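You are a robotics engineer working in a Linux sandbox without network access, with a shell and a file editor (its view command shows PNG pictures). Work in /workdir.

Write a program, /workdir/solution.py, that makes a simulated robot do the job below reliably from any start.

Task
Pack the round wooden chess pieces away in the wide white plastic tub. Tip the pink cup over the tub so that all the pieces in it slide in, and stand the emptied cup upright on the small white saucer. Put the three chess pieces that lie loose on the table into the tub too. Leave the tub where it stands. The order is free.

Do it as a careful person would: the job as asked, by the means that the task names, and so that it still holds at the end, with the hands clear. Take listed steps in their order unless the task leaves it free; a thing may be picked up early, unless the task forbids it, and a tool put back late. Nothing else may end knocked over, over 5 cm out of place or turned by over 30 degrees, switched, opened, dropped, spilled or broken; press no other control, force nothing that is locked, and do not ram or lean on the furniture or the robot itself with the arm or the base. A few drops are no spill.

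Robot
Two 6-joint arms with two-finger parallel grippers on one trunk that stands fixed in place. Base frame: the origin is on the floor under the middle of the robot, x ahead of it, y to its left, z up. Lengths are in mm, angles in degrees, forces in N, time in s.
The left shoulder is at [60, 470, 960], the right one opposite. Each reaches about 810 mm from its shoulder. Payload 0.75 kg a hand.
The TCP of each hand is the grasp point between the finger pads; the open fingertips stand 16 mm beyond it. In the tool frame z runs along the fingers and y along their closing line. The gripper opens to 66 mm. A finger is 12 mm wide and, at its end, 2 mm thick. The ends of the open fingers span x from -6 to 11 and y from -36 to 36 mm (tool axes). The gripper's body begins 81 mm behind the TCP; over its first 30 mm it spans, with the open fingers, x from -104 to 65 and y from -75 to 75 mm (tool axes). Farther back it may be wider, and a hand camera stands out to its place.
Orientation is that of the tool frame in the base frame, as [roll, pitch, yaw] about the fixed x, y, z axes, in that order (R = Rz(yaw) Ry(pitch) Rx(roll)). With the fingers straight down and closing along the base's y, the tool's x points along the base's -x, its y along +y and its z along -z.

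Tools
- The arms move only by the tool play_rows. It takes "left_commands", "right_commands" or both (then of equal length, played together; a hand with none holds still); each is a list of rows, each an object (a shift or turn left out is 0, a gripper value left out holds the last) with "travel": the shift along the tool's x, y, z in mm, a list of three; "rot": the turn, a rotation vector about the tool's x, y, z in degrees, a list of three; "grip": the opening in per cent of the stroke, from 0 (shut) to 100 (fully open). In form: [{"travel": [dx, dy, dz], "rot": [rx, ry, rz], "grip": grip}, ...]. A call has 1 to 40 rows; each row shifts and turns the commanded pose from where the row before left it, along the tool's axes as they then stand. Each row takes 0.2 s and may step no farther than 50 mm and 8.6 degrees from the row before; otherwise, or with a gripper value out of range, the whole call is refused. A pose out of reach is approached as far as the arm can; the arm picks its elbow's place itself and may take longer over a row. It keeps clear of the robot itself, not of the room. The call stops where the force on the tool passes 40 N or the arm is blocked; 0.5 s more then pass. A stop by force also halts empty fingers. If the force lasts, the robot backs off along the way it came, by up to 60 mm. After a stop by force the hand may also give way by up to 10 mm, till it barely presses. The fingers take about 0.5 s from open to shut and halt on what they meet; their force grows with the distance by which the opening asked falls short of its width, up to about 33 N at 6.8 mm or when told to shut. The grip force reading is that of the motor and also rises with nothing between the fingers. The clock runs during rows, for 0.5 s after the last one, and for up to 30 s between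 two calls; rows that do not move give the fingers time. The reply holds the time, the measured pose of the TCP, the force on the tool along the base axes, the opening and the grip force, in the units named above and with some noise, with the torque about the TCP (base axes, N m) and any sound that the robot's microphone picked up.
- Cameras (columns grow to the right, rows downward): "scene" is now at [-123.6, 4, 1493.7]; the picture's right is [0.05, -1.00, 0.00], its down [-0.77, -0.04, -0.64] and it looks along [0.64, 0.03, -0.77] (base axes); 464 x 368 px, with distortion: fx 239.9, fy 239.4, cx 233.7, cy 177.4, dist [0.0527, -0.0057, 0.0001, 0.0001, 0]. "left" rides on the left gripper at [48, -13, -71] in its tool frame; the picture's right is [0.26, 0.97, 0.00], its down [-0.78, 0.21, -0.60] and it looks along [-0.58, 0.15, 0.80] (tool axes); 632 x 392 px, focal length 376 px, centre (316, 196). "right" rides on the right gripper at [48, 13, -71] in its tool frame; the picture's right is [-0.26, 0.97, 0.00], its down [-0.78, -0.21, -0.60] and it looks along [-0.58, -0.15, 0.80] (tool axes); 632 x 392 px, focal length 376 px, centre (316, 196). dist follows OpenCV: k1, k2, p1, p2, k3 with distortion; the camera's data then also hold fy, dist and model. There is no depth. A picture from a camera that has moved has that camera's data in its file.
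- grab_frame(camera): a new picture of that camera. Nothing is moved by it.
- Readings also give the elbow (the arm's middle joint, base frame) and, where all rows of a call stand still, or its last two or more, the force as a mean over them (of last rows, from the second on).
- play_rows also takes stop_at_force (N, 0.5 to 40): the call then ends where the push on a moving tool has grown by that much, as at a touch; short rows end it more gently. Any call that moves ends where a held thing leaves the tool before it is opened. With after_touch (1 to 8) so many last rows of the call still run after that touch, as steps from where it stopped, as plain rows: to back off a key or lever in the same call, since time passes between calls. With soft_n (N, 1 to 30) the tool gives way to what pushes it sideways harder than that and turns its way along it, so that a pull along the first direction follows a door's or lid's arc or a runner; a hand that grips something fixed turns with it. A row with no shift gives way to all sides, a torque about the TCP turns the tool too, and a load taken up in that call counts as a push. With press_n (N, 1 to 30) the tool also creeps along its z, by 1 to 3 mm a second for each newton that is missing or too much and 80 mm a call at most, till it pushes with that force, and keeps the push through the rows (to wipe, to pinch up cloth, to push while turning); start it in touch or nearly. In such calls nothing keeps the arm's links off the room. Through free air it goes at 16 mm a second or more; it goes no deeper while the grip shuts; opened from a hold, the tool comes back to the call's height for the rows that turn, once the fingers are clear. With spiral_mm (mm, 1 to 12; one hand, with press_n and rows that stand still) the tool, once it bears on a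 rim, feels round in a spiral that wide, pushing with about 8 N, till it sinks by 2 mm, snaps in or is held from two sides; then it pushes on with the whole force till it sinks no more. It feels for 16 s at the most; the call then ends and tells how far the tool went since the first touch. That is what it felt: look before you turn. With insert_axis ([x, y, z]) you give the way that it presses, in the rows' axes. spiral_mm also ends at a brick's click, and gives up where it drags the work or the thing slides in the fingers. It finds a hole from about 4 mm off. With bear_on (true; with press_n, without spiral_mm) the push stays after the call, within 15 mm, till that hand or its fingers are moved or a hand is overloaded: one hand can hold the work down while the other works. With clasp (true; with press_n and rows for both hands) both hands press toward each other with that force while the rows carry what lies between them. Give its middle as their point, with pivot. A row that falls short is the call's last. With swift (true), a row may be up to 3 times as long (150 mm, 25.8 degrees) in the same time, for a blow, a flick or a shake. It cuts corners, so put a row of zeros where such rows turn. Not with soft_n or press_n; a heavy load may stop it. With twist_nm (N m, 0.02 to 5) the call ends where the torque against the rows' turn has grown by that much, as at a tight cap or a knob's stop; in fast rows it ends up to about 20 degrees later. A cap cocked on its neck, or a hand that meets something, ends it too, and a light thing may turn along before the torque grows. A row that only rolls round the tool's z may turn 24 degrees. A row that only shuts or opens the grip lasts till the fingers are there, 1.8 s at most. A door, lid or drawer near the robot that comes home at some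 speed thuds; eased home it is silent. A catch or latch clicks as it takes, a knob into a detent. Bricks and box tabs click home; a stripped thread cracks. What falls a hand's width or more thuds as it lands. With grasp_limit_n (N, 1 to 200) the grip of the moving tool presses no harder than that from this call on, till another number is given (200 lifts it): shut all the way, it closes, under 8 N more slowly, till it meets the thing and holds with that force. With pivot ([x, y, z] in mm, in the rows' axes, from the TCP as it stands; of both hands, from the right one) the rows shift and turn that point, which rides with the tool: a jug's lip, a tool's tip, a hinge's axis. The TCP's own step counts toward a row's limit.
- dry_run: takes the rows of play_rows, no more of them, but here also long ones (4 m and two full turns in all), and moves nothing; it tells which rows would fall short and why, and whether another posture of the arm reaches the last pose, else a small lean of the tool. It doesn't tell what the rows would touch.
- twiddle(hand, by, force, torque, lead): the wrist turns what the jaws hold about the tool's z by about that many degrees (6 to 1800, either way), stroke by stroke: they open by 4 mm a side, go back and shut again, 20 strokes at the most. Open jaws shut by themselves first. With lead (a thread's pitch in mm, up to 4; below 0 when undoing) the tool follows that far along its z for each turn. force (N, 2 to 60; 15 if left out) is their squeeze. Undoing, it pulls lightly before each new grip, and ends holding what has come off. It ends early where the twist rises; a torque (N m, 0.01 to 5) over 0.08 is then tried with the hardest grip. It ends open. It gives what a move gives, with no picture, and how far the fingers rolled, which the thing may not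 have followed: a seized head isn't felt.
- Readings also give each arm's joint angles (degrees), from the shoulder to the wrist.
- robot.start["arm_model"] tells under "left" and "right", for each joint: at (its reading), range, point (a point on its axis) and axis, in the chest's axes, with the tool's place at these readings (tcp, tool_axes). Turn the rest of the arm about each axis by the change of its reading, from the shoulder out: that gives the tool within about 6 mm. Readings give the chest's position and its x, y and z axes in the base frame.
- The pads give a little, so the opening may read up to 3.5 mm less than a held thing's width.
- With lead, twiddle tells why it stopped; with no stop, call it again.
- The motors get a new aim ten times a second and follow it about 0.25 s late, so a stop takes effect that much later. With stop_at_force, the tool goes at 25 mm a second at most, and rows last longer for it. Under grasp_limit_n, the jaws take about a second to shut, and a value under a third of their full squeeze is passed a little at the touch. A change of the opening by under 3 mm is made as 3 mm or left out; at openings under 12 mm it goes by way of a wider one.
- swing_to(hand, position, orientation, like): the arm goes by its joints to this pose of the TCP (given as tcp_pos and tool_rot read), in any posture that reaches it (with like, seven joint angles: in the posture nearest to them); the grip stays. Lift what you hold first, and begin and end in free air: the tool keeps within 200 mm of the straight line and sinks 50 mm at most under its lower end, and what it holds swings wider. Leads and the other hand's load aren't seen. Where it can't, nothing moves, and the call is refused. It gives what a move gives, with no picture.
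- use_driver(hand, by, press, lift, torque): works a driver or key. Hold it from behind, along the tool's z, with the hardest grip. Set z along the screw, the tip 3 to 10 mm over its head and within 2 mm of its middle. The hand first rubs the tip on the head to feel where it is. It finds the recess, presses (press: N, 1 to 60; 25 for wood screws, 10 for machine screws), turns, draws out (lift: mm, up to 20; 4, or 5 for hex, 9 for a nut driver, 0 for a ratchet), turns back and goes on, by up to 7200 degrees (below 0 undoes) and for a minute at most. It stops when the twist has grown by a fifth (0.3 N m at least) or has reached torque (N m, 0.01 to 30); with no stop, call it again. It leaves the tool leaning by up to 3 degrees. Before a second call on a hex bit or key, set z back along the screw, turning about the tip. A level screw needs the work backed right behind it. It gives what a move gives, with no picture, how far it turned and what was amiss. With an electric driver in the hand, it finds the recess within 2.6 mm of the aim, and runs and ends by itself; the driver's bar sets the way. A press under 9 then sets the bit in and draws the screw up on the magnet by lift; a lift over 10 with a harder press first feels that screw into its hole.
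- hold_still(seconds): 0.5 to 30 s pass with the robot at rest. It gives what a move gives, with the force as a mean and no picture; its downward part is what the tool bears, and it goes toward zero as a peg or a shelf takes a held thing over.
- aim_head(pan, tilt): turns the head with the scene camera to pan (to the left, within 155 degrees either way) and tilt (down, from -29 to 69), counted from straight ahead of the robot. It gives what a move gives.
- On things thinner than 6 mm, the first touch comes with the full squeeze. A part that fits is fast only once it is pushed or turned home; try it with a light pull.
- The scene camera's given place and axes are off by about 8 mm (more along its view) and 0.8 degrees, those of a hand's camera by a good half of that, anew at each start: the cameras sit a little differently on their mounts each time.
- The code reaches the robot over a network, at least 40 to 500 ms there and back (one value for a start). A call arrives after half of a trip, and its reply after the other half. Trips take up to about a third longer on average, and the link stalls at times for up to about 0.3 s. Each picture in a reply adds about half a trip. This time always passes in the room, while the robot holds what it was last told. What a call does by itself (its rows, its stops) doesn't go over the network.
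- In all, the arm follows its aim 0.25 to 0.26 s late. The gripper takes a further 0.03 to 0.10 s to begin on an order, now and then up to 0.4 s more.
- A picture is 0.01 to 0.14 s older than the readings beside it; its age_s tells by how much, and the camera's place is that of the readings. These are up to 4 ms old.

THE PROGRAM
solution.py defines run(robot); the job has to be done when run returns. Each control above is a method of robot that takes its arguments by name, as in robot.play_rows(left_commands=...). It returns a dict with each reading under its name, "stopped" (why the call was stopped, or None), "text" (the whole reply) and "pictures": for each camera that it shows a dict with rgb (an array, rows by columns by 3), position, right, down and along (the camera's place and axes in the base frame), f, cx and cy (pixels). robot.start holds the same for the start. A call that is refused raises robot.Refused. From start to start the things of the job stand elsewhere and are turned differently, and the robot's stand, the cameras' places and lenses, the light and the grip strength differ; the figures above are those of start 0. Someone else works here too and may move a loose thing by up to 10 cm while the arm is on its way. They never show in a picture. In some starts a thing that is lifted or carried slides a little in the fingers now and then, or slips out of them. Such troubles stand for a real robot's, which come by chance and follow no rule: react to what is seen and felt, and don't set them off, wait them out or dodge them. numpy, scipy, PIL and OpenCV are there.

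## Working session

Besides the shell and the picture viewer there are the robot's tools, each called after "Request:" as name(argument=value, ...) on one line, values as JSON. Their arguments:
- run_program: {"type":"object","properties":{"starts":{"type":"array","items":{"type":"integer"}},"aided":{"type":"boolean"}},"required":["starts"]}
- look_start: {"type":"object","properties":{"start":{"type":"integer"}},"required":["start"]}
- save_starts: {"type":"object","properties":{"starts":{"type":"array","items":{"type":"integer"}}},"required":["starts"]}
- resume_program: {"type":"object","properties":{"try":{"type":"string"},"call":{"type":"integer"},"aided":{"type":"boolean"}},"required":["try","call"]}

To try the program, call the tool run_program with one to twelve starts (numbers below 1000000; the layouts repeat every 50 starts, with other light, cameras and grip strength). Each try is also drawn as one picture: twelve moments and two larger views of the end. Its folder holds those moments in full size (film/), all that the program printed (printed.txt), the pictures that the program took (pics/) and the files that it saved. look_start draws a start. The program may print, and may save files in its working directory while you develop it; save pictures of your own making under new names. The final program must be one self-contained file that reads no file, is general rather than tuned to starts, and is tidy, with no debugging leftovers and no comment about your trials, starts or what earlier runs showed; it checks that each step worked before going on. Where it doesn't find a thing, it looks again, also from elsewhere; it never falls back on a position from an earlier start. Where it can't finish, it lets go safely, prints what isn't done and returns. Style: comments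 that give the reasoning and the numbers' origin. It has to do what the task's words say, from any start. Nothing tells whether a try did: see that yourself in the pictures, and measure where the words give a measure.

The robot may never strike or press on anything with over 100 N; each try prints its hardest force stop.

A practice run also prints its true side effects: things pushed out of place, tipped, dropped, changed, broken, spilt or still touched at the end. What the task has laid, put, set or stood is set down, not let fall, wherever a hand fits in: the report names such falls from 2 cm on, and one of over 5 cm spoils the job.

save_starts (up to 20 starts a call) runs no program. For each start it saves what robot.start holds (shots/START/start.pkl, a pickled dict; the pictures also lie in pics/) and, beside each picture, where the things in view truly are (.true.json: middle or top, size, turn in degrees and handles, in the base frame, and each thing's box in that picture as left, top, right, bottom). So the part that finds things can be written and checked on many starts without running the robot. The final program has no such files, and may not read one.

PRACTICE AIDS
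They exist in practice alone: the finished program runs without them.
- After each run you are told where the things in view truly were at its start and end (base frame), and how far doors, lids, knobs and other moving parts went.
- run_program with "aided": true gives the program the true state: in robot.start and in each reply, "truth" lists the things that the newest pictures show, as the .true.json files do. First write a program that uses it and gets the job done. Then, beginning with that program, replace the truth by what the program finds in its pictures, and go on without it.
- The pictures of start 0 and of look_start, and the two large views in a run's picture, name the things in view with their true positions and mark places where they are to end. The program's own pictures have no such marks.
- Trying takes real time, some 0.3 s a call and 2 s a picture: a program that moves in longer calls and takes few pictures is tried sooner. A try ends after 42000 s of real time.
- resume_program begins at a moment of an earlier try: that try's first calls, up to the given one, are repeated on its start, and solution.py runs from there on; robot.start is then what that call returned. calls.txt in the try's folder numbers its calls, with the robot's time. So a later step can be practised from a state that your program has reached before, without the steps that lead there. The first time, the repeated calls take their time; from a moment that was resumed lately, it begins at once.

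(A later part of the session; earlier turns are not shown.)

```bash
cd /workdir && cat src/a_geometry.py src/b_arm.py
```

```text
"""Pack the chess pieces into the tub and stand the emptied cup on the saucer.

The motors' readings miss the hand's true pose by some degrees, mostly because each joint has a
fixed offset. So every picture feeds one least-squares fit of these offsets, the cameras' mounts
and the things' places, and all moves are planned for the true arm. The loose pieces go first,
which clears the table for the cup. The cup is taken across its sides with the hand camera on
top: half a roll of the wrist then tips it, and the camera looks into it all the while.

Lengths are in mm and angles in degrees, in the robot's base frame unless said otherwise.
"""
from collections import namedtuple
from functools import partial

import cv2
import numpy as np

# ---------------------------------------------------------------------------------- geometry

UP = np.array([0.0, 0.0, 1.0])
CIRCLE = np.array([[np.cos(a), np.sin(a), 0] for a in np.radians(np.arange(0, 360, 7.5))])


def norm(v):
    return np.linalg.norm(v, axis=-1)


def unit(v):
    return v / norm(v)[..., None]


def turn(vector):
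    """The rotation matrix of a rotation vector."""
    return cv2.Rodrigues(np.radians(np.array(vector, float)))[0]


def turn_vector(R):
    return np.degrees(cv2.Rodrigues(R)[0].ravel())


def about(axis, angle):
    """Rotation matrices about the x, y or z axis (0, 1 or 2), one for each angle."""
    angle = np.radians(angle)
    i, j = (axis + 1) % 3, (axis + 2) % 3
    R = np.zeros(np.shape(angle) + (3, 3))
    R[..., axis, axis] = 1
    R[..., i, i] = R[..., j, j] = np.cos(angle)
    R[..., j, i] = np.sin(angle)
    R[..., i, j] = -R[..., j, i]
    return R


def aim(heading, tilt, roll=0):
    """Tool axes with the fingers tilted from straight down toward the heading.

    The closing line is level at roll 0, with the hand camera on the side away from the heading.
    """
    return about(2, heading) @ about(1, 180 - np.asarray(tilt)) @ about(2, roll)


def upright(axis):
    """Tool axes at heading 0 in which an axis, given in tool axes, points straight up."""
    side = unit(np.cross(axis, [0, 0, 1]))
    return np.array([np.cross(side, axis), side, axis])


def heading_of(v):
    return np.degrees(np.arctan2(v[..., 1], v[..., 0]))


def apart(a, b):
    """The distance as seen from above."""
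    return norm((a - b)[..., :2])


def cross_matrix(v):
    return np.array([[0, -v[2], v[1]], [v[2], 0, -v[0]], [-v[1], v[0], 0]])


def grid(*values):
    """All combinations of the values, as one flat array for each."""
    return [a.ravel() for a in np.meshgrid(*values, indexing='ij')]


def box(xs, ys, zs):
    return np.stack(grid(xs, ys, zs), -1).astype(float)


# --------------------------------------------------------------------------------------- arm

# The links as arm_model gives them, with the arm standing straight up at zero readings.
UPPER_ARM = np.array([59.5, 0, 300])
FOREARM = 300.0
HAND = 199.8
JOINT_AXES = (2, 1, 1, 2, 1, 2)

# The hand in tool axes, from the gripper's data and its pictures. A finger's y counts outward
# from its pad; it is slim at the tip and widens toward the rail that carries it.
FINGER = np.array([[7.4, 0, 16.4], [-2.6, 0, 16], [7.4, 2, 16], [-2.6, 2, 16],
                   [22, 0, -50], [-19, 0, -50], [22, 26, -50], [-19, 26, -50]])
BODY = np.vstack([box((-20, 20), np.linspace(-75, 75, 7), (-68, -111)),     # rail
                  box((40, 66), (-30, 0, 30), (-58, -105)),                 # camera
                  box((-104, -62), (-22, 22), (-92, -135)),                 # bracket
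                  box((-33, 33), (-33, 33), (-111, -170, -230))])           # wrist
OPEN = 66.0

# A joint stops short of its aim by its friction, and the arm's weight pulls on the shoulder and
# the elbow. These are the gaps between commanded and read angles after a move either way, and
# for an arm that has not moved yet. The shoulder's grows with each mm that the wrist is out.
LAG_RISING = np.array([0.15, 0.4, 0.15, 0.3, 0.25, 0.3])
LAG_FALLING = np.array([-0.15, 0, -0.85, -0.3, -0.35, -0.3])
LAG_PER_REACH = np.array([0, -0.0039, 0, 0, 0, 0])
LAG_UNMOVED = np.array([0, -0.35, -0.3, 0, 0, 0])

# Paces, as the most mm and degrees in one row of 0.2 s.
FREE, CARRY, GENTLE = (100, 20), (60, 15), (24, 7)

Row = namedtuple('Row', 'command grip joints')


def fingers(width):
    return [(FINGER + [0, width / 2, 0]) * [1, side, 1] for side in (-1, 1)]


def beside(q, other):
    """Whether two postures are so alike that the hand is within some 3 cm and 15 degrees."""
    return (np.abs(q - other) < (3, 4, 6, 20, 8, 20)).all(-1)


class Load:
    """A thing in the hand: its place and axes in tool axes, and the opening that holds it."""

    def __init__(self, thing, p, R, width):
        self.shape, self.width = thing.shape, width
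        self.place = (thing.place - p) @ R * [1, 0, 1]      # the jaws centre it
        self.axes = R.T @ thing.axes

    @property
    def points(self):
        return self.shape.points[::4] @ self.axes.T + self.place

    @property
    def tilt(self):
        """The tool's tilt at roll 0 with which it stands upright."""
        return np.degrees(np.arctan2(-self.axes[0, 2], -self.axes[2, 2]))


class Arm:
    """One arm's kinematics, state and queued rows. Its joint angles all count right-handed."""

    def __init__(self, name, start):
        model = start['arm_model'][name]
        self.name = name
        self.used = [i for i, axis in enumerate(model['axis']) if norm(axis) > 0.5]
        self.sign = np.where(np.equal(JOINT_AXES, 2), np.sign(model['axis'][0][2]), 1)
        self.limits = np.sort(np.array(model['range'])[self.used] * self.sign[:, None]).T
        self.shoulder = np.add(start['chest position'], model['point'][1])
        self.offset = np.zeros(6)       # true joint angles less the read ones
        self.load = None
        self.queue = []
        self.take_reading(start)
        self.command, self.lag = self.read + LAG_UNMOVED, LAG_UNMOVED
        p, R = self.pose(self.read)
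        position, axes = given_pose(start['pictures'][name])
        self.mount = R.T @ (position - p), R.T @ axes

    def take_reading(self, reply):
        roll, pitch, yaw = reply[self.name + '_tool_rot']
        R = about(2, yaw) @ about(1, pitch) @ about(0, roll)
        q = np.array(reply[self.name + '_joint angles'])[self.used] * self.sign
        self.read = self.refine(q, reply[self.name + '_tcp_pos'], R)
        self.width = reply[self.name + '_gripper_width']

    @property
    def joints(self):
        """The true joint angles now."""
        return self.read + self.offset

    @property
    def goal(self):
        """The true joint angles after the queued rows."""
        return self.queue[-1].joints if self.queue else self.joints

    def chain(self, q):
        """Each joint's axis, and the elbow, wrist, TCP and tool axes, for any number of q."""
        frames = [about(2, q[..., 0])]
        for i in range(1, 6):
            frames.append(frames[-1] @ about(JOINT_AXES[i], q[..., i]))
        elbow = self.shoulder + frames[1] @ UPPER_ARM
        wrist = elbow + FOREARM * frames[2][..., 2]
        axes = [frame[..., axis] for frame, axis in zip(frames, JOINT_AXES)]
        return axes, elbow, wrist, wrist + HAND * axes[5], frames[5]

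    def pose(self, q):
        return self.chain(q)[3:]

    def twists(self, q):
        """The tool's pose and, per degree of each joint, the TCP's shift and the tool's turn."""
        axes, elbow, wrist, p, R = self.chain(q)
        pivots = np.array([self.shoulder, self.shoulder, elbow, wrist, wrist, wrist])
        spin = np.radians(axes)
        return p, R, np.cross(spin, p - pivots).T, spin.T

    def refine(self, q, p, R):
        """Joint angles beside q that give this pose; poses are read more finely than angles."""
        at, axes, shift, spin = self.twists(q)
        J = np.vstack([shift, 100 * spin])
        miss = np.r_[p - at, 100 * np.radians(turn_vector(R @ axes.T))]
        return q + np.linalg.solve(J.T @ J + 0.05 * np.eye(6), J.T @ miss)

    def solve(self, p, R):
        """Joint angles for tool poses, NaN if out of reach.

        The wrist always bends the same way, so that no move passes through its straight pose.
        """
        wrist = p - HAND * R[..., 2] - self.shoulder
        waist = heading_of(wrist)
        upper, span = norm(UPPER_ARM), norm(wrist)
        span = np.where((span > 120) & (span < upper + FOREARM - 6), span, np.nan)
        line = np.arctan2(norm(wrist[..., :2]), wrist[..., 2])
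        up = np.arccos((upper**2 + span**2 - FOREARM**2) / (2 * upper * span))
        down = np.arccos((FOREARM**2 + span**2 - upper**2) / (2 * FOREARM * span))
        shoulder = np.degrees(line - up - np.arctan2(UPPER_ARM[0], UPPER_ARM[2]))
        forearm = np.degrees(line + down)
        M = np.swapaxes(about(2, waist) @ about(1, forearm), -1, -2) @ R
        return np.stack([waist, shoulder, forearm - shoulder, heading_of(M[..., 2]),
                         np.degrees(np.arccos(np.clip(M[..., 2, 2], -1, 1))),
                         np.degrees(np.arctan2(M[..., 2, 1], -M[..., 2, 0]))], -1)

    def shifted(self, q, by):
        """The posture with the tool shifted, or q itself where the joints don't allow that."""
        p, R = self.pose(q)
        new = self.solve(p + by, R)
        read = new - self.offset
        allowed = (read > self.limits[0]) & (read < self.limits[1]) & (np.abs(new - q) < 90)
        return new if allowed.all() else q

    def parts(self, q):
        """Corner points of the arm's convex parts: fingers and load, then hand and links."""
        _, elbow, wrist, p, R = self.chain(q)
        cube = box(*[(-28, 28)] * 3)
        front = fingers(self.width) + ([self.load.points] if self.load else [])
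        return ([part @ R.T + p for part in front],
                [BODY @ R.T + p] + [np.vstack([cube + end, cube + elbow])
                                    for end in (wrist, self.shoulder)])

    def move(self, q, pace, grip=None, creep=False):
        """Queue rows to the true joint angles q.

        To creep is to go on a little as the last call went, with the lag which that one showed.
        """
        start = self.goal
        step = q - start
        reach = apart(self.chain(q)[2], self.shoulder)
        lag = np.where(step > 0, LAG_RISING, LAG_FALLING + reach * LAG_PER_REACH)
        lag = self.command - self.read if creep else np.where(np.abs(step) < 0.3, self.lag, lag)
        if pace is GENTLE and not creep and np.abs(lag - self.lag).max() > 0.9:
            # A joint that turns back would start late, and the hand would leave its line.
            self.queue.append(Row(start - self.offset + lag, grip, start))
        self.lag = lag
        p, R = self.pose(start + np.linspace(0, 1, 7)[:, None] * step)
        swing = max(norm(turn_vector(a.T @ b)) for a, b in zip(R, R[1:]))
        count = max(6 * norm(np.diff(p, axis=0)).max() / pace[0], 6 * swing / pace[1],
                    np.abs(step).max() / 25)
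        for joints in np.linspace(start, q, int(count) + 2)[1:]:
            self.queue.append(Row(joints - self.offset + lag, grip, joints))

    def stay(self, grip=None):
        self.queue.append(Row(self.queue[-1].command if self.queue else self.command, grip, self.goal))

    def take_rows(self, count):
        """The next rows of the queue in the form that play_rows takes."""
        while len(self.queue) < count:
            self.stay()
        rows, self.queue = self.queue[:count], self.queue[count:]
        p, R = self.pose(np.array([self.command] + [row.command for row in rows]))
        self.command = rows[-1].command
        return [{'travel': (R[i].T @ (p[i + 1] - p[i])).tolist(),
                 'rot': turn_vector(R[i].T @ R[i + 1]).tolist(),
                 **({} if row.grip is None else {'grip': row.grip})} for i, row in enumerate(rows)]

    def drop_rows(self, stopped):
        """After a stop the robot aims at the read pose; out of reach it keeps its last aim."""
        self.queue = []
        if stopped:
            self.lag = np.zeros(6)
        self.command = self.read + self.lag
```

```bash
cd /workdir && cat src/c_view.py
```

```text
# ---------------------------------------------------------------------------------- pictures

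class Shape:
    """A round thing's looks, as measured in pictures.

    rings: the (radius, height) pairs that span its outline.
    level: the height of the point on its axis that counts as its place.
    tint: weights of log red, green and blue that lift it above the cream table in any light.
    contrast: the least step in that tint at its edge.
    warmth, shade: the most by which its log red exceeds its blue, and falls short of the table's.
    clean: the least share of its outline that lies on an edge.
    size_error: the spread of its fitted size; inset: pixels by which blur moves its edge inward.
    """

    def __init__(self, name, rings, level, tint, contrast, warmth=0, shade=0, clean=0.8,
                 size_error=0.012, inset=0):
        self.name, self.level, self.tint, self.contrast = name, level, np.float32(tint), contrast
        self.warmth, self.shade, self.clean = warmth, shade, clean
        self.size_error, self.inset = size_error, inset
        self.radius = max(r for r, _ in rings)
        self.height = max(z for _, z in rings)
        self.points = np.vstack([r * CIRCLE + (z - level) * UP for r, z in rings])


CUP = Shape('cup', [(27.6, 0), (31.9, 50)], level=35, tint=(1, -1.5, 0.5), contrast=0.15,
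            warmth=0.78, shade=0.95, inset=0.55)
PIECE = Shape('piece', [(13.3, 0), (15.2, 3), (15.9, 7), (15.2, 11), (13.3, 14)], level=7,
              tint=(1, 0, -1), contrast=0.1, warmth=1.15, shade=0.6, clean=0.78, size_error=0.025)
# Of the tub and the saucer only the rim shows white from all sides.
TUB = Shape('tub', [(112, 55), (112, 60)], level=58, tint=(-1, 0, 1.1), contrast=0.035,
            warmth=0.2, shade=0.3, clean=0.68, size_error=0.015)
SAUCER = Shape('saucer', [(38.5, 18.5), (39.5, 21)], level=21, tint=(-1, 0, 1.1), contrast=0.035,
               warmth=0.25, shade=0.25, size_error=0.015)
# Seen from the hand that holds it, the cup shows its rim and, paler than the wall, its floor.
CUP_RIM = Shape('rim', [(31.7, 50)], level=50, tint=CUP.tint, contrast=0.15, clean=0.6)
CUP_FLOOR = Shape('floor', [(24.6, 4)], level=4, tint=(-1, 1.5, 0), contrast=0.1)
CUP_SEAT = 12.0     # how high the cup's foot stands in the saucer's bowl
TUB_FLOOR = 4.0     # its height; it is flat out to a radius of 60
LOG = np.log(np.arange(256, dtype=np.float32) + 12)     # 12 quiets the grain in the dark


def given_pose(picture):
    left, _, right = np.linalg.svd(np.array([picture[k] for k in ('right', 'down', 'along')]).T)
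    return np.array(picture['position'], float), left @ right


def sample(image, pixels):
    return cv2.remap(image, np.ascontiguousarray(pixels, np.float32), None, cv2.INTER_LINEAR,
                     borderMode=cv2.BORDER_CONSTANT, borderValue=(np.nan,) * 3)


class Sighting:
    """An outline fitted in one picture."""

    def __init__(self, shape, view, place, axes, spread, seen, good):
        self.shape, self.place, self.axes = shape, place, axes
        self.settled = place    # its place at the height at which it must be resting
        self.seen = seen        # the share of the outline that is in view
        self.good = good        # the share of that which lies on an edge
        self.vector = (place - view.p) @ view.R
        self.size = shape.radius * view.f[0] / norm(self.vector)
        # On top of the fit's own spread: the shape's size, and the arm's play of about 0.15 deg.
        across = np.hypot(0.0026 * norm(self.vector), 0.012 * shape.radius)
        along = self.vector * shape.size_error * (1 + 4 * (1 - good))   # shadows fray an outline
        self.spread = view.R.T @ spread @ view.R + np.eye(3) * across**2 + np.outer(along, along)


class View:
    """A picture with its camera's place p and axes R."""

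    def __init__(self, picture, pose):
        self.rgb = picture['rgb']
        self.log = cv2.LUT(self.rgb, LOG)
        self.p, self.R = pose
        self.f = np.array([picture['f'], picture.get('fy', picture['f'])])
        self.centre = np.array([picture['cx'], picture['cy']]) - 0.5
        self.k1, self.k2 = picture.get('dist', (0, 0))[:2]
        self.hidden = np.zeros(self.rgb.shape[:2], np.uint8)
        self.tints = {}

    def pixels(self, vectors):
        u = vectors[..., :2] / np.maximum(vectors[..., 2:], 1e-3)
        if self.k1:
            r2 = np.minimum(u[..., :1]**2 + u[..., 1:]**2, 4)
            u = u * (1 + r2 * (self.k1 + self.k2 * r2))
        return u * self.f + self.centre

    def project(self, points):
        return self.pixels((points - self.p) @ self.R)

    def hide(self, points, margin=2):
        """Leave out what a convex body covers; only its part before the camera counts."""
        vectors = (points - self.p) @ self.R
        front, back = vectors[vectors[:, 2] >= 10], vectors[vectors[:, 2] < 10][:, None]
        if len(front):
            cuts = front + (back - front) * (front[:, 2:] - 10) / (front[:, 2:] - back[..., 2:])
            outline = self.pixels(np.vstack([front, cuts.reshape(-1, 3)]))
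            hull = cv2.convexHull(outline.astype(np.int32))
            cv2.fillConvexPoly(self.hidden, hull, 1)
            cv2.polylines(self.hidden, [hull], True, 1, 2 * margin + 1)
            self.tints = {}

    def hide_dark(self):
        dark = np.uint8(self.rgb.max(2) < 60)
        self.hidden |= cv2.dilate(cv2.erode(dark, np.ones((5, 5))), np.ones((11, 11)))
        self.tints = {}

    def tint(self, shape):
        if shape not in self.tints:
            self.tints[shape] = np.where(self.hidden, np.float32(np.nan), self.log @ shape.tint)
        return self.tints[shape]

    def share_in_view(self, shape, place):
        return np.isfinite(sample(self.tint(shape), self.project(shape.points + place)[None])).mean()

    def propose(self, shape, low, high, z):
        """Places between the corners low and high, at height z, with a disc of the shape's tint."""
        step = 2 + 0.05 * shape.radius
        gap = 6 + 0.11 * shape.radius       # room for the thing's height and a leaning camera
        rim = int((shape.radius + gap) / step) + 2
        nx, ny = (np.subtract(high, low) / step).astype(int) + 1
        x, y = np.meshgrid(low[0] + step * np.arange(-rim, nx + rim),
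                           low[1] + step * np.arange(-rim, ny + rim), indexing='ij')
        plane = np.dstack([x, y, np.full_like(x, z)])
        flat = cv2.GaussianBlur(sample(self.tint(shape), self.project(plane)), (3, 3), 0.7)

        def shifted(by):
            i, j = np.round(by[:2] / step).astype(int) + rim
            return flat[i:i + nx, j:j + ny]

        total, seen = np.zeros((2, nx, ny), np.float32)
        for way in CIRCLE[::3]:
            inside = shifted(way * (shape.radius - gap))
            if shape is PIECE:      # in glare only its side keeps the colour
                inside = np.max([inside] + [shifted(way * r) for r in (11, 13.5, 16)], 0)
            drop = np.clip((inside - shifted(way * (shape.radius + gap))) / shape.contrast, -1, 4)
            seen += np.isfinite(drop)
            total += np.nan_to_num(0.9 * np.minimum(drop, 1) + 0.03 * drop)
        score = cv2.blur(total / (0.8 * np.maximum(seen, 8) + 3.2), (3, 3))
        window = np.ones((int(shape.radius / step) * 2 + 1,) * 2, np.uint8)
        i, j = np.nonzero((score == cv2.dilate(score, window)) & (score > 0.55))
        return plane[i + rim, j + rim][np.argsort(-score[i, j])]

    def fit(self, shape, guess, axes=np.eye(3)):
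        """Fit the shape's outline to the edges near a guess; it leans only if they clearly do."""
        distance = norm(guess - self.p)
        ray = (guess - self.p) / distance
        size = shape.radius * self.f[0] / distance
        prior = np.diag([1 / 60**2] * 3 + [1 / np.radians(2.5)**2] * 2)
        prior[:3, :3] += np.outer(ray, ray) / (0.15 * distance)**2
        count = int(np.clip(3 * size, 24, 90))
        every = np.arange(count)
        change = np.zeros(5)        # shift, and lean about the thing's own x and y
        for share in (1, 0.6, 0.3, 0.12, 0, 0):
            reach = max(2, share * size * (0.14 + 5 / shape.radius))
            place = guess + change[:3]
            leaning = axes @ turn(np.degrees([*change[3:], 0]))
            points = shape.points @ leaning.T + place
            if ((points - self.p) @ self.R[:, 2]).min() < 10:
                return None
            # Spread samples evenly along the projected outline.
            pixels = self.project(points)
            hull = cv2.convexHull(pixels.astype(np.float32), returnPoints=False).ravel()
            ahead = np.roll(hull, -1)
            sides = pixels[ahead] - pixels[hull]
            lengths = norm(sides) + 1e-9
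            starts = np.cumsum(lengths) - lengths
            along = every * lengths.sum() / count
            side = np.searchsorted(starts, along, 'right') - 1
            part = ((along - starts[side]) / lengths[side])[:, None]
            points = points[hull[side]] * (1 - part) + points[ahead[side]] * part
            pixels = self.project(points)
            outward = sides[side, ::-1] * [1, -1] / lengths[side, None]
            # Seek the steepest drop across it. To pass over lines printed on the thing, each tint
            # is raised to the highest one farther out. On a piece it is also cut to that of the
            # wood, unless glare has paled the top.
            offsets = np.arange(-int(2 * reach) - 4, int(2 * reach) + 5) * 0.5
            profile = sample(self.tint(shape), pixels[:, None] + offsets[:, None] * outward[:, None])
            inner, outer = profile[:, offsets < -1], profile[:, -1]
            if shape is PIECE and size > 16 and np.isfinite(outer).any():
                wood = np.nanpercentile(np.c_[inner, outer], 65)
                profile = np.minimum(profile, max(wood, np.nanmedian(outer) + 0.25))
            profile = np.fmax.accumulate(profile[:, ::-1], 1)[:, ::-1] + 0 * profile
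            drop, offsets = profile[:, :-6] - profile[:, 6:], offsets[3:-3]
            middle = len(offsets) // 2
            seen = np.isfinite(drop[:, middle - 3:middle + 4]).all(1)
            drop = cv2.GaussianBlur(np.nan_to_num(drop), (7, 1), 1.2)
            best = (np.sqrt(drop) * (1 - 0.3 * (offsets / offsets[-1])**2)).argmax(1)
            found = seen & (drop[every, best] > 0.35 * shape.contrast)
            found &= (best > 0) & (best < len(offsets) - 1)
            if found.sum() < 8:
                return None
            best = np.clip(best, 1, len(offsets) - 2)
            before, peak, after = (drop[every, best + i] for i in (-1, 0, 1))
            bend = np.minimum(before - 2 * peak + after, -1e-6)
            miss = shape.inset + offsets[best] + np.clip(0.25 * (before - after) / bend, -0.5, 0.5)
            # A robust least-squares step; the samples count as a dozen of half a pixel each.
            slope = np.stack([((self.project(points + 0.1 * axis) - pixels) * outward).sum(1) * 10
                              for axis in np.eye(3)], 1)
            J = np.c_[slope, np.cross(points - place, slope) @ axes[:, :2]]
            step = np.zeros(5)
            for scale in (reach, reach / 2, reach / 3, reach / 3):
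                weight = found / (1 + ((miss - J @ step) / scale)**2) * 48 / count
                H = J.T @ (J * weight[:, None]) + prior
                step = np.linalg.solve(H, J.T @ (weight * miss) - prior @ change)
            change += step
        good = found & (np.abs(miss - J @ step) < 0.8 + 0.015 * size)
        return Sighting(shape, self, guess + change[:3], leaning, np.linalg.inv(H)[:3, :3],
                        seen.mean(), good.sum() / seen.sum())

    def colours_fit(self, sighting):
        """Whether it has its shape's colour and lies on something light, unlike shadow or floor."""
        shape, place = sighting.shape, sighting.place
        wide = 1.3 + 8 / shape.radius + 2 / sighting.size
        inside, around = (sample(self.log, self.project(place + ring)[None])[0] for ring in (
            np.vstack([0.3 * shape.points, 0.7 * shape.points]), wide * shape.radius * CIRCLE))
        if not (np.isfinite(inside).any() and np.isfinite(around).any()):
            return False
        red, _, blue = np.nanmedian(inside, 0)
        table = np.nanpercentile(around[:, 0], 70)
        return red - blue < shape.warmth and red > table - shape.shade and table > LOG[75]

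    def disc(self, middle, radius, axes=np.eye(3)):
        """The log colours all over a disc."""
        points = np.vstack([radius * share * CIRCLE for share in np.sqrt(np.linspace(0.01, 1, 20))])
        return sample(self.log, self.project(points @ axes.T + middle)[None])[0]

    def look_into(self, place, axes):
        """A near cup's place and axes, from its rim and the floor seen through it; None if lost.

        Where little of the floor shows, the axes stay as given. All round the cup is masked out.
        """
        to_rim, depth = CUP_RIM.level - CUP.level, CUP_RIM.level - CUP_FLOOR.level
        rims = (self.fit(CUP_RIM, place + axes @ (to_rim * UP + slid), axes)
                for slid in ((0, 0, 0), (0, 0, -10), (-10, 0, 0), (10, 0, 0), (0, 0, 10)))
        rim = next((rim for rim in rims if rim and rim.good > CUP_RIM.clean), None)
        if not rim:
            return None
        self.hidden[:], self.tints = 1, {}
        opening = self.project(0.88 * CUP_RIM.points @ axes.T + rim.place)
        cv2.fillConvexPoly(self.hidden, cv2.convexHull(np.int32(opening)), 0)
        for lean in ((0, 0, 0), (0, 15, 0), (0, -15, 0), (15, 0, 0), (-15, 0, 0)):
            leaning = axes @ turn(lean)
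            floor = self.fit(CUP_FLOOR, rim.place - depth * leaning[:, 2], leaning)
            if floor and floor.seen * floor.good > 0.72 and abs(norm(rim.place - floor.place) - depth) < 7:
                axes = turn(np.degrees(np.cross(axes[:, 2], unit(rim.place - floor.place)))) @ axes
                break
        return rim.place - to_rim * axes[:, 2], axes

    def fingertip(self, corners):
        """The pixel of the second of a dark finger's corners (camera axes), or None."""
        outline = self.pixels(corners)
        x, y = outline[1].round().astype(int)
        pattern = np.ones((60, 80), np.float32)
        cv2.fillPoly(pattern, [np.int32((outline - [x - 40, y - 15]) * 16)], 0, shift=4)
        left, top = x - 95, max(y - 70, 0)
        light = np.clip(LOG[self.rgb[top:y + 100, left:x + 95].max(2)], LOG[38], LOG[118])
        _, score, _, (i, j) = cv2.minMaxLoc(cv2.matchTemplate(light, pattern, cv2.TM_CCOEFF_NORMED))
        return outline[1] + [left + i + 40 - x, top + j + 15 - y] if score > 0.92 else None
```

```bash
cd /workdir && cat src/d_world.py
```

```text
# ------------------------------------------------------------------------------------- world

TABLE_HEIGHT = 730.0                    # of a folding table; refined from the pictures
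TABLE_AREA = (170, -470), (800, 470)    # where things are looked for
DECK_FRONT, DECK_TOP = 175.0, 832.0     # the robot's own deck, as dry_run finds it
DECK = box((-300, DECK_FRONT), (-600, 600), (DECK_TOP - 20, DECK_TOP))
CLOSE = 260.0                           # a hand's camera nearer than this tells places to 2 mm
FINGERTIP = np.array([[16.3, 13, -20], [7.4, 0.4, 16.4], [-2.6, 0, 16], [-8, 0, -20]])

# Where each unknown stands in the fit: joint offsets, camera mounts (shift and turn), the table.
OFFSETS = {'left': slice(0, 6), 'right': slice(6, 12)}
MOUNTS = {'left': slice(12, 18), 'right': slice(18, 24), 'scene': slice(24, 30)}
TABLE = 30


class Thing:
    """A thing at rest. Once it has moved, it counts as a new one."""

    def __init__(self, world, shape, place):
        self.world, self.shape, self.index = world, shape, len(world.x)
        self.height, self.axes = place[2] - world.table, np.eye(3)
        self.seen_closely_by = set()
        self.misses = 0
        world.x = np.r_[world.x, place[:2]]
        world.things.append(self)

    @property
    def place(self):
        return np.r_[self.world.x[self.index:self.index + 2], self.world.table + self.height]

    @property
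    def foot(self):
        return self.place - self.shape.level * self.axes[:, 2]

    @property
    def points(self):
        return self.shape.points @ self.axes.T + self.place


class Shot:
    """A picture, and what the fit takes from it."""

    def __init__(self, camera, picture, arm):
        self.camera, self.picture, self.arm = camera, picture, arm
        self.given = p, R = given_pose(picture)
        self.view = View(picture, self.given)
        self.sightings, self.tips, self.packed = [], [], 0
        if arm:
            R = R @ arm.mount[1].T
            self.read = arm.refine(arm.read, p - R @ arm.mount[0], R)

    def things(self, shape):
        return [thing for thing, _, _ in self.sightings if thing.shape is shape]


class World:
    """Where the things are and how the arms and cameras truly sit, fitted to all pictures."""

    def __init__(self, arms):
        self.arms = arms
        self.x = np.zeros(TABLE + 1)
        self.shots, self.things = [], []
        self.packed = []        # the feet of the pieces in the tub
        self.lost_at = {}       # for each shape, where one was last missed
        spread = np.zeros(TABLE + 1)
        spread[MOUNTS['scene']] = 6, 6, 12, 0.7, 0.7, 0.7
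        spread[TABLE] = 2
        for name in arms:
            spread[OFFSETS[name]] = 1.3, 0.7, 0.8, 3, 2, 3      # larger toward the wrist
            spread[MOUNTS[name]] = 4, 4, 8, 0.4, 0.4, 0.4
        self.prior = np.diag(spread**-2)
        for name, arm in arms.items():      # together they shift the TCP by only some millimetres
            shift = arm.twists(arm.read)[2] / 3.5
            self.prior[OFFSETS[name], OFFSETS[name]] += shift.T @ shift
        self.spread = np.linalg.inv(self.prior)

    @property
    def table(self):
        return TABLE_HEIGHT + self.x[TABLE]

    def all(self, shape):
        return [thing for thing in self.things if thing.shape is shape]

    def the(self, shape):
        return next(iter(self.all(shape)), None)

    def forget(self, thing):
        if thing in self.things:
            self.things.remove(thing)
            self.lost_at[thing.shape] = thing.place

    def unseen(self, since):
        """The spots in reach at which no shot from that one on would have shown a piece.

        The first lies in the largest such patch; those near the other pieces count for more.
        """
        spots = box(np.arange(DECK_FRONT + 45, 750, 30), np.arange(-450, 451, 30), [self.table])
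        wanted = np.min([apart(spots, arm.shoulder) for arm in self.arms.values()], 0) < 720
        for thing in self.things:
            wanted &= apart(spots, thing.place) > thing.shape.radius
        for view in (shot.view for shot in self.shots[since:]):
            rims = view.project(spots[:, None] + PIECE.radius * CIRCLE[::12] + PIECE.level * UP)
            wanted &= np.isnan(sample(view.tint(PIECE), rims)).any(1)
        spots = spots[wanted]
        pieces = {piece for shot in self.shots for piece in shot.things(PIECE)}
        middle = np.mean([piece.place for piece in pieces] + [[300, 0, 0]], 0)
        worth = np.exp(-(apart(spots[:, None], spots) / 80)**2 - (apart(spots, middle) / 300)**2)
        return spots[np.argsort(-worth.sum(1))]

    def camera(self, shot):
        """A shot's true camera place and axes, and the arm's twists at that place."""
        (p, R), twists = shot.given, None
        if shot.arm:
            tcp, axes, shift, spin = shot.arm.twists(shot.read + self.x[OFFSETS[shot.camera]])
            p, R, twists = tcp + axes @ shot.arm.mount[0], axes @ shot.arm.mount[1], (tcp, shift, spin)
        mount = self.x[MOUNTS[shot.camera]]
        return p + R @ mount[:3], R @ turn(mount[3:]), twists

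    def predict(self, shot, camera, thing):
        """Where the camera should see a thing, and how that changes with the unknowns."""
        p, R, twists = camera
        vector = (thing.place - p) @ R
        J = np.zeros((3, len(self.x)))
        J[:, MOUNTS[shot.camera]] = np.c_[-np.eye(3), np.radians(cross_matrix(vector))]
        J[:, [thing.index, thing.index + 1, TABLE]] = R.T
        if twists:
            tcp, shift, spin = twists
            J[:, OFFSETS[shot.camera]] = R.T @ (cross_matrix(thing.place - tcp) @ spin - shift)
        return vector, J

    def mount(self, arm):
        """The true place and axes of an arm's camera, in tool axes."""
        (p, R), error = arm.mount, self.x[MOUNTS[arm.name]]
        return p + R @ error[:3], R @ turn(error[3:])

    def from_tool(self, arm, points):
        p, R = self.mount(arm)
        return (points - p) @ R

    def misfits(self, shot):
        """Each measure's miss and Jacobian, in units of its spread."""
        camera = self.camera(shot)
        for thing, vector, whiten in shot.sightings:
            expected, J = self.predict(shot, camera, thing)
            yield whiten @ (vector - expected), whiten @ J
        for point, ray in shot.tips:
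            vector = self.from_tool(shot.arm, point)
            J = np.zeros((3, len(self.x)))
            J[:, MOUNTS[shot.camera]] = np.c_[-np.eye(3), np.radians(cross_matrix(vector))]
            across = np.c_[np.eye(2), -ray] / 0.4       # a fingertip is found to 0.4 mm
            yield -across @ vector, across @ J

    def settle(self):
        """Gauss-Newton steps over all shots; a measure far off the others loses its weight."""
        for doubt in (400, 12, 12):
            H = np.eye(len(self.x)) * 1e-6
            H[:TABLE + 1, :TABLE + 1] = self.prior
            pull = np.zeros(len(self.x))
            pull[:TABLE + 1] = -self.prior @ self.x[:TABLE + 1]
            for shot in self.shots:
                for miss, J in self.misfits(shot):
                    weight = 1 / (1 + miss @ miss / (doubt if shot is self.shots[-1] else 12))
                    H += weight * J.T @ J
                    pull += weight * J.T @ miss
            self.spread = np.linalg.inv(H)
            step = self.spread @ pull
            self.x = self.x + step
            if np.abs(step).max() < 0.3:
                break
        for name, arm in self.arms.items():
            arm.offset = self.x[OFFSETS[name]]

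    def prepare(self, camera, picture):
        """Make a shot of a picture: find the fingertips in it and mask the robot out."""
        arm = self.arms.get(camera)
        shot = Shot(camera, picture, arm)
        view = shot.view
        self.shots.append(shot)
        known_tips = sum(len(other.tips) for other in self.shots if other.camera == camera)
        if arm and arm.width > OPEN - 0.5 and known_tips < 6:
            for side in (-1, 1):
                corners = (FINGERTIP + [0, OPEN / 2, 0]) * [1, side, 1]
                tip = view.fingertip(self.from_tool(arm, corners))
                if tip is not None:
                    shot.tips.append((corners[1], (tip - view.centre) / view.f))
            self.settle()
        view.p, view.R, _ = self.camera(shot)
        view.hide(DECK)
        if arm and arm.load:
            view.hide_dark()        # the drive of shut fingers comes into the picture
        for other in self.arms.values():
            if other is arm:
                for part in arm.parts(shot.read + arm.offset)[0]:
                    view.hide(part, 4)
            else:
                for part in sum(other.parts(other.joints), []):
                    view.hide(part)
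        return shot

    def sight(self, shot, shape):
        """All clear sightings of the shape at rest on the table, the best first."""
        view = shot.view
        view.p, view.R, _ = self.camera(shot)
        z = self.table + shape.level
        guesses = [(thing.place, thing) for thing in self.all(shape)]
        if shape is CUP:
            guesses += [(saucer.foot + (CUP_SEAT + CUP.level) * UP, None) for saucer in self.all(SAUCER)]
        guesses += [(place, None)
                    for place in view.propose(shape, *TABLE_AREA, z)[:12 if shape is PIECE else 3]]
        sightings = []
        for guess, known in guesses:
            if any(norm(guess - other.place) < 0.5 * shape.radius for other in sightings):
                continue
            close = norm(guess - view.p) < CLOSE
            start, axes = guess, known.axes if known else np.eye(3)
            aslant = close and guess[2] > z + 5     # as the cup may be on the saucer
            if aslant:
                bare = View(shot.picture, (view.p, view.R))
                start, axes = bare.look_into(guess, np.eye(3)) or (guess, np.eye(3))
            new = view.fit(shape, start, axes)
            if not new or new.good < (min(shape.clean, 0.65) if known and close else shape.clean):
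                continue
            # Less of a known thing will do; from above the tub, a short clean arc of its rim.
            if new.seen < (0.45 if not known else 0.09 if new.size > 150 and new.good > 0.95 else 0.3):
                continue
            sure = known and norm(new.place - guess) < shape.radius
            if sure or (shape is PIECE and new.size > 16 and new.good > 0.9) or view.colours_fit(new):
                # Its size must suit its height, which rules out the room behind the table.
                ray = new.place - view.p
                down = max(-ray[2], 1e-6)
                scale = (view.p[2] - guess[2]) / down
                new.settled, new.axes = view.p + scale * ray, new.axes if aslant else axes
                if abs(scale - 1) < 0.1 + 1 / new.size + 0.05 * norm(ray[:2]) / down:
                    sightings.append(new)
        kept = []
        for new in sorted(sightings, key=lambda sighting: -sighting.seen * sighting.good):
            if all(apart(new.settled, other.settled) > shape.radius for other in kept):
                kept.append(new)
        return kept

    def mismatch(self, shot, sighting, thing):
        """How far a sighting lies from a known thing, in squared spreads."""
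        expected, J = self.predict(shot, self.camera(shot), thing)
        spread = np.eye(len(self.x)) * 25       # for things that no fit has taken in yet
        spread[:len(self.spread), :len(self.spread)] = np.minimum(self.spread, 1e4)
        miss = sighting.vector - expected
        return miss @ np.linalg.solve(J @ spread @ J.T + sighting.spread, miss)

    def record(self, shot, sighting, thing=None):
        thing = thing or Thing(self, sighting.shape, sighting.settled)
        thing.axes, thing.misses = sighting.axes, 0
        if norm(sighting.vector) < CLOSE:
            thing.seen_closely_by.add(shot.camera)
        whiten = np.linalg.inv(np.linalg.cholesky(sighting.spread))
        shot.sightings.append((thing, sighting.vector, whiten))

    def see_vessels(self, shot):
        """Note the tub, cup and saucer. There is one of each, so one seen elsewhere has moved."""
        for shape in (TUB, CUP, SAUCER):
            if any(arm.load and arm.load.shape is shape for arm in self.arms.values()):
                continue
            known, sightings = self.the(shape), self.sight(shot, shape)
            if shape is SAUCER:
                sightings = [new for new in sightings if not self.within(shot.view, new, TUB)]
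            same = [new for new in sightings if known and self.mismatch(shot, new, known) < 30]
            if same:
                self.record(shot, same[0], known)
            elif sightings and (not known or self.has_moved(known, sightings[0])):
                self.forget(known)
                self.record(shot, sightings[0])
            if shape is CUP:
                for cup in shot.things(CUP):
                    shot.view.hide(cup.points)
        self.settle()

    @staticmethod
    def has_moved(thing, sighting):
        """Whether a sighting is farther from the thing than a poor fit from that far could be."""
        doubt = (0.1 if sighting.seen > 0.6 else 0.4) * thing.shape.radius + 0.012 * norm(sighting.vector)
        return sighting.seen > 0.3 and apart(sighting.settled, thing.place) > doubt

    def within(self, view, sighting, shape):
        """Whether a sighting lies within the outline of the known thing of that shape."""
        return any(cv2.pointPolygonTest(cv2.convexHull(np.float32(view.project(thing.points))),
                                        tuple(view.project(sighting.place)), False) > 0
                   for thing in self.all(shape))

    def see_pieces(self, shot):
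        """Note the loose pieces and those in the tub, and forget those that are plainly gone."""
        view = shot.view
        unseen = self.all(PIECE)
        for new in self.sight(shot, PIECE):
            misfit = {thing: self.mismatch(shot, new, thing) for thing in unseen}
            nearest = min(misfit, key=misfit.get, default=None)
            if self.within(view, new, TUB):
                if new.size > 12:       # from farther off, a piece's print passes for a piece
                    foot = new.settled + (TUB_FLOOR - PIECE.level) * UP
                    self.packed = [old for old in self.packed if apart(old, foot) > 25] + [foot]
                    shot.packed += 1
            elif nearest and misfit[nearest] < 30:
                unseen.remove(nearest)
                self.record(shot, new, nearest)
            elif new.seen * new.good > 0.5 and not self.within(view, new, CUP):
                self.things = [thing for thing in self.things
                               if thing not in unseen or apart(thing.place, new.settled) > 22]
                self.record(shot, new)
        self.settle()
        for vessel in self.all(TUB) + self.all(CUP) + self.all(SAUCER):
            view.hide(np.vstack([vessel.points, 0.55 * vessel.shape.radius * CIRCLE + vessel.foot]))
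            self.things = [thing for thing in self.things if thing.shape is not PIECE
                           or apart(thing.place, vessel.place) > 0.75 * vessel.shape.radius]
        for thing in unseen:
            if not (shot.arm and shot.arm.load) and view.share_in_view(PIECE, thing.place) == 1:
                thing.misses += 1
                if thing.misses >= 2 or norm(thing.place - view.p) < 200:
                    self.forget(thing)

    def see_hold(self, shot):
        """Measure how the cup sits in the fingers now. Tells whether it is seen to be empty."""
        load, view = shot.arm.load, View(shot.picture, self.mount(shot.arm))
        hold = view.look_into(load.place, load.axes)
        if not hold:
            return False
        load.place, load.axes = hold
        rim = load.place + (CUP_RIM.level - CUP.level) * load.axes[:, 2]
        # Pink has no more green than blue; wood has a quarter more.
        _, green, blue = view.disc(rim, 0.9 * CUP_RIM.radius, load.axes).T
        return np.nanpercentile(green - blue, 97) < 0.12
```

```bash
cd /workdir && cat src/e_plan.py
```

```text
# ---------------------------------------------------------------------------------- planning

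# The tool's tilt when it takes the cup, the best first: steeper, the pour needs a rising hand;
# flatter, the bracket under the hand nears the table.
CUP_TILTS = (46, 36, 54, 26)
CUP_WIDTH = 58.0        # the opening that holds it
CUP_TIP = 126.0         # the cup's wall then slopes by 41 degrees, well over wood's friction
CUP_CARRY = 138.0       # the TCP's height: the cup clears the tub even if it slides by 3 cm
# The TCP from its place at the cup: the fingers just clear of it, so that they come and go
# from the side and not past its rim; and higher, with all of the cup in the picture.
BESIDE_CUP, OVER_CUP = np.array([-48.0, 0, 18]), np.array([-50.0, 0, 70])

Plan = namedtuple('Plan', 'cost arm path')


def hand_points(width):
    """Points all over the hand, in tool axes; the first eight are the fingertips' corners."""
    left, right = fingers(width)
    tips, roots = np.vstack([left[:4], right[:4]]), np.vstack([left[4:], right[4:]])
    return np.vstack([tips + share * (roots - tips) for share in np.linspace(0, 1, 5)] + [BODY])


def rows_needed(start, q):
    """About how many rows a move takes, which is the unit of all costs."""
    return np.abs((q - start) / [12, 10, 12, 18, 18, 22]).max(-1)


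def cheapest(plans):
    return min(filter(None, plans), key=lambda plan: plan.cost, default=None)


def letting_go(load):
    """The opening that frees a load."""
    return min(load.width + 14, OPEN)


class Planner:
    """Chooses among many ways of doing a step the one that is in reach, clear and short."""

    def __init__(self, world):
        self.world = world

    def clearance(self, arm, q, load=None, spare=(), touch_down=False):
        """The hand's and its load's least distance from the table, the deck and the things.

        The things in spare don't count; with touch_down, fingertips and load may meet the table.
        """
        world = self.world
        local = hand_points(letting_go(load) if load else OPEN)
        low = np.arange(len(local)) < 8
        if load:
            local, low = np.vstack([local, load.points]), np.r_[low, [True] * len(load.points)]
        gaps = []
        for joints in (q - arm.offset, q):      # the robot guards its deck by the read pose
            p, R = arm.pose(joints)
            x, y, z = np.moveaxis(R @ local.T + p[..., None], -2, 0)
            gaps.append(np.maximum(x - DECK_FRONT, z - DECK_TOP))
        gaps.append(z - world.table + 30 * (low & touch_down))
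        standing = [(thing.shape, thing.foot) for thing in world.things if thing not in spare]
        for shape, foot in standing + [(PIECE, foot) for foot in world.packed]:
            r, h = np.hypot(x - foot[0], y - foot[1]), z - foot[2]
            gap = np.maximum(r - shape.radius, h - shape.height)
            if shape is TUB:        # its wall flares from radius 62 inside and 75 outside
                gap = np.max([gap, 0.8 * (62 + 0.75 * h - r), 0.85 * (r - 75 - 0.62 * h)], 0)
            gaps.append(gap)
        return np.min(gaps, (0, -1))

    def choose(self, arm, start, stages, cost, least, **checks):
        """The best of many candidates, each a row of tool poses (stages) to be gone through."""
        path = np.stack([arm.solve(p, R) for p, R in stages], 1)
        read = path - arm.offset
        room = np.minimum(read - arm.limits[0], arm.limits[1] - read).min((1, 2))
        bend = read[..., 4].min(1)      # a nearly straight wrist has to whirl for a small move
        step = np.abs(np.diff(path, axis=1)).max((1, 2), initial=0)
        cost = (cost + rows_needed(start, path[:, 0]) + 3 * ~beside(start, path[:, 0])
                + 0.5 * rows_needed(path[:, :-1], path[:, 1:]).sum(1)
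                + 0.1 * np.maximum(25 - bend, 0) + 0.2 * np.maximum(15 - room, 0))
        numbers = np.flatnonzero((room > 4) & (bend > 10) & (step < 60))
        numbers = numbers[np.argsort(cost[numbers])]
        best = None
        for first in range(0, len(numbers), 40):
            batch = numbers[first:first + 40]
            if best and (best.cost <= cost[batch[0]] or first >= 160):
                break
            gap = self.clearance(arm, path[batch], **checks).min(1)
            total = np.where(gap > least, cost[batch] + 0.4 * np.maximum(18 - gap, 0), np.inf)
            if np.isfinite(total.min()):
                best = cheapest([best, Plan(total.min(), arm, path[batch[total.argmin()]])])
        return best

    def route(self, arm, start, goal):
        """Postures to pass from start to goal, rising no higher than it takes to be clear."""
        shares = np.linspace(0, 1, 15)
        room = 36 if arm.load and arm.load.shape is CUP else 22     # it may slide down
        options = []
        for rise, fall in sorted(zip(*grid(*[(0, 45, 90, 150)] * 2)), key=sum):
            a, b = arm.shifted(start, rise * UP), arm.shifted(goal, fall * UP)
            path = [a] * bool(rise) + [b] * bool(fall) + [goal]
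            gap = self.clearance(arm, a + shares[:, None] * (b - a), arm.load)
            # Near its ends a route may be as tight as they are, but it has to widen from there.
            need = np.minimum(room, np.minimum(gap[0] + 100 * shares, gap[-1] + 100 * (1 - shares)) - 2)
            if beside(start, goal) or (np.all(gap >= need) and gap[2:-2].min() > 12):
                return path
            options.append((gap[1:-1].min(), path))
        return max(options, key=lambda option: option[0])[1]

    def pick(self, arm, piece, avoid=()):
        """Hover over a piece, come near and grip it, best not along the closing lines in avoid."""
        heading, tilt = grid(np.arange(0, 360, 15), (0, -12, 12, -24, 24, -36, 36, -45, 45))
        R = aim(heading, tilt)
        # The fingertips just reach the table, and the pads' middle line goes through the piece's.
        p = piece.foot + (0.5 - (R[:, 2] @ FINGER[:2].T).min(1))[:, None] * UP
        along = (p[:, 2] - piece.place[2]) / -R[:, 2, 2]
        p -= (along[:, None] * R[..., 2] + 2.5 * R[..., 0]) * [1, 1, 0]
        cost = np.abs(tilt) / 6 + sum(8 * (R[..., 1] @ line)**2 for line in avoid)
        stages = [(p - 45 * R[..., 2] + 8 * R[..., 0], R), (p - 20 * R[..., 2], R), (p, R)]
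        return self.choose(arm, arm.goal, stages, cost, 3, spare=[piece], touch_down=True)

    def put(self, arm, start, load, feet, cost):
        """Hover over one of the feet, come near and hold the piece just above it."""
        spot, heading, tilt = grid(np.arange(len(feet)), np.arange(0, 360, 20), np.arange(-24, 43, 6))
        R = aim(heading, tilt)
        lowest = (R[:, 2] @ np.vstack([FINGER[:2], load.points]).T).min(1)
        p = feet[spot] - R @ load.place * [1, 1, 0] + (3.5 - lowest)[:, None] * UP
        return self.choose(arm, start, [(p + 78 * UP, R), (p + 22 * UP, R), (p, R)],
                           cost[spot] + np.abs(tilt - load.tilt) / 4, 2, load=load, touch_down=True)

    def tub_spots(self):
        """Spots on the tub's flat floor, or at a pinch on a piece there, and their costs.

        An arm that is stretched out has to tilt its hand, which then fits in at few spots only.
        """
        packed = self.world.packed
        rings = np.vstack([30 * CIRCLE[::4], 18 * CIRCLE[2::4], [0, 0, 0]])
        feet = self.world.the(TUB).foot + TUB_FLOOR * UP + rings
        cost = (30 - norm(rings)) / 8       # a piece in the middle would be in the way of the others
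        cost += sum(np.maximum(44 - apart(feet, foot), 0) / 2 for foot in packed)
        return (np.vstack([feet] + [foot + PIECE.height * UP for foot in packed]),
                np.r_[cost, [22] * len(packed)])

    def table_spots(self, load):
        """Spots of bare table that both arms reach, for handing a thing over, and their costs."""
        world = self.world
        feet = box(np.arange(300, 451, 37.5), np.arange(-200, 201, 40), [world.table])
        cost = apart(feet, np.array([340, 0, 0])) / 25
        for thing in world.things:
            cost += np.maximum(thing.shape.radius + load.shape.radius + 60 - apart(feet, thing.foot), 0)
        view = next(shot.view for shot in world.shots if shot.camera == 'scene')
        for i, foot in enumerate(feet):     # whatever else lies there shows in colour
            red, _, blue = view.disc(foot, load.shape.radius + 20).T
            cost[i] += 10 * min(np.nan_to_num(np.std(red - blue), nan=1), 0.3) / 0.3
        best = np.argsort(cost)[:12]
        return feet[best], cost[best]

    def take_cup(self, arm, cup, tilt, side):
        """Look at the cup, come near, put the fingers round it and lift it.

        With the camera on top, the last joint is at its stop when the hand points straight away
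        from the shoulder. So the hand points to one side of that, and stays there till the pour.
        """
        heading = heading_of(cup.place - arm.shoulder) + side * np.arange(3, 120, 6)
        R = cup.axes @ aim(heading, tilt, 180)
        p = np.tile(cup.place, (len(R), 1))
        over, near = (p + cup.axes @ about(2, heading) @ shift for shift in (OVER_CUP, BESIDE_CUP))
        stages = [(over, R), (near, R), (p, R), (p + 45 * UP, R)]
        return self.choose(arm, arm.goal, stages, abs(tilt - CUP_TILTS[0]) / 2, 4, spare=[cup])

    def pour(self, arm, start, load, tip=CUP_TIP):
        """Carry the cup upright over the tub (four stages) and roll it over there (seven).

        The pieces leave toward the hand and land some 6 cm behind the TCP. So the TCP goes past
        the tub's middle, which also lets the hand dip into the tub and shortens their fall.
        """
        tub = self.world.the(TUB)
        p, R = arm.pose(start)
        p, facing, tilt = np.r_[p[:2], tub.foot[2] + CUP_CARRY], heading_of(R[:, 2]), -load.tilt
        turned, way, height, past = grid(np.arange(-96, 97, 12), (-1, 1), (98, 112, 126, 140),
                                         (50, 32, 15))
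        ahead = about(2, facing + turned)[..., 0]
        last = tub.foot + past[:, None] * ahead + height[:, None] * UP
        first = tub.foot + (past[:, None] - 50) * ahead + CUP_CARRY * UP    # the wrist stays put
        stages = [(p + share * (first - p), aim(facing + share * turned, tilt, 180))
                  for share in np.linspace(0, 1, 4)]
        stages += [(first + share * (last - first),
                    aim(facing + turned, tilt + (tip - 2 * tilt) * share, 180 + 170 * way * share))
                   for share in np.linspace(0, 1, 8)[1:]]
        return self.choose(arm, start, stages, height / 8 - past / 6, 10, load=load,
                           spare=self.world.all(CUP))

    def stand(self, arm, start, load, feet, cost):
        """Hover with the cup over one of the feet, come near, set it down, back off and rise."""
        spot, heading = grid(np.arange(len(feet)), np.arange(0, 360, 6))
        R = about(2, heading) @ upright(load.axes[:, 2])
        # Aimed a little too low, the upright cup centres the saucer's bowl under itself.
        p = feet[spot] + (CUP.level - 2) * UP - R @ load.place
        back, over = (p + about(2, heading) @ shift for shift in (BESIDE_CUP, OVER_CUP + 14 * UP))
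        stages = [(p + 45 * UP, R), (p + 14 * UP, R), (p, R), (back, R), (over, R)]
        return self.choose(arm, start, stages, cost[spot], 3, load=load, touch_down=True,
                           spare=self.world.all(CUP) + self.world.all(SAUCER))

    def saucer_spot(self):
        return self.world.the(SAUCER).foot[None] + CUP_SEAT * UP, np.zeros(1)

    def look_at(self, arm, spots):
        """A pose from which the hand's camera sees the first spot and many of the others."""
        heading, tilt, distance = grid(np.arange(0, 360, 20), (-36, -18, 0, 18), (250, 330))
        R = aim(heading, tilt)
        sight = R @ arm.mount[1] @ unit(np.array([0, -0.1, 1]))
        eye = spots[0] - distance[:, None] * sight
        # The picture is clear between the open fingers and in a band above them.
        right, down, along = np.moveaxis((spots - eye[:, None]) @ R @ arm.mount[1], -1, 0)
        shown = np.abs(right) < np.where(down < -0.33 * along, 0.8, 0.27) * along
        shown &= np.abs(down) < 0.48 * along
        weights = np.exp(-(apart(spots, spots[0]) / 200)**2)
        cost = 6 * sight[:, 2] - 20 * shown @ weights / weights.sum()
        return self.choose(arm, arm.goal, [(eye - R @ arm.mount[0], R)], cost, 40)

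    @staticmethod
    def rest(arm):
        """Out at the arm's own side, clear of the scene camera's view, facing the table."""
        side = np.sign(arm.shoulder[1])
        return arm.solve(arm.shoulder + [270, -70 * side, 50], aim(-70 * side, 0))
```

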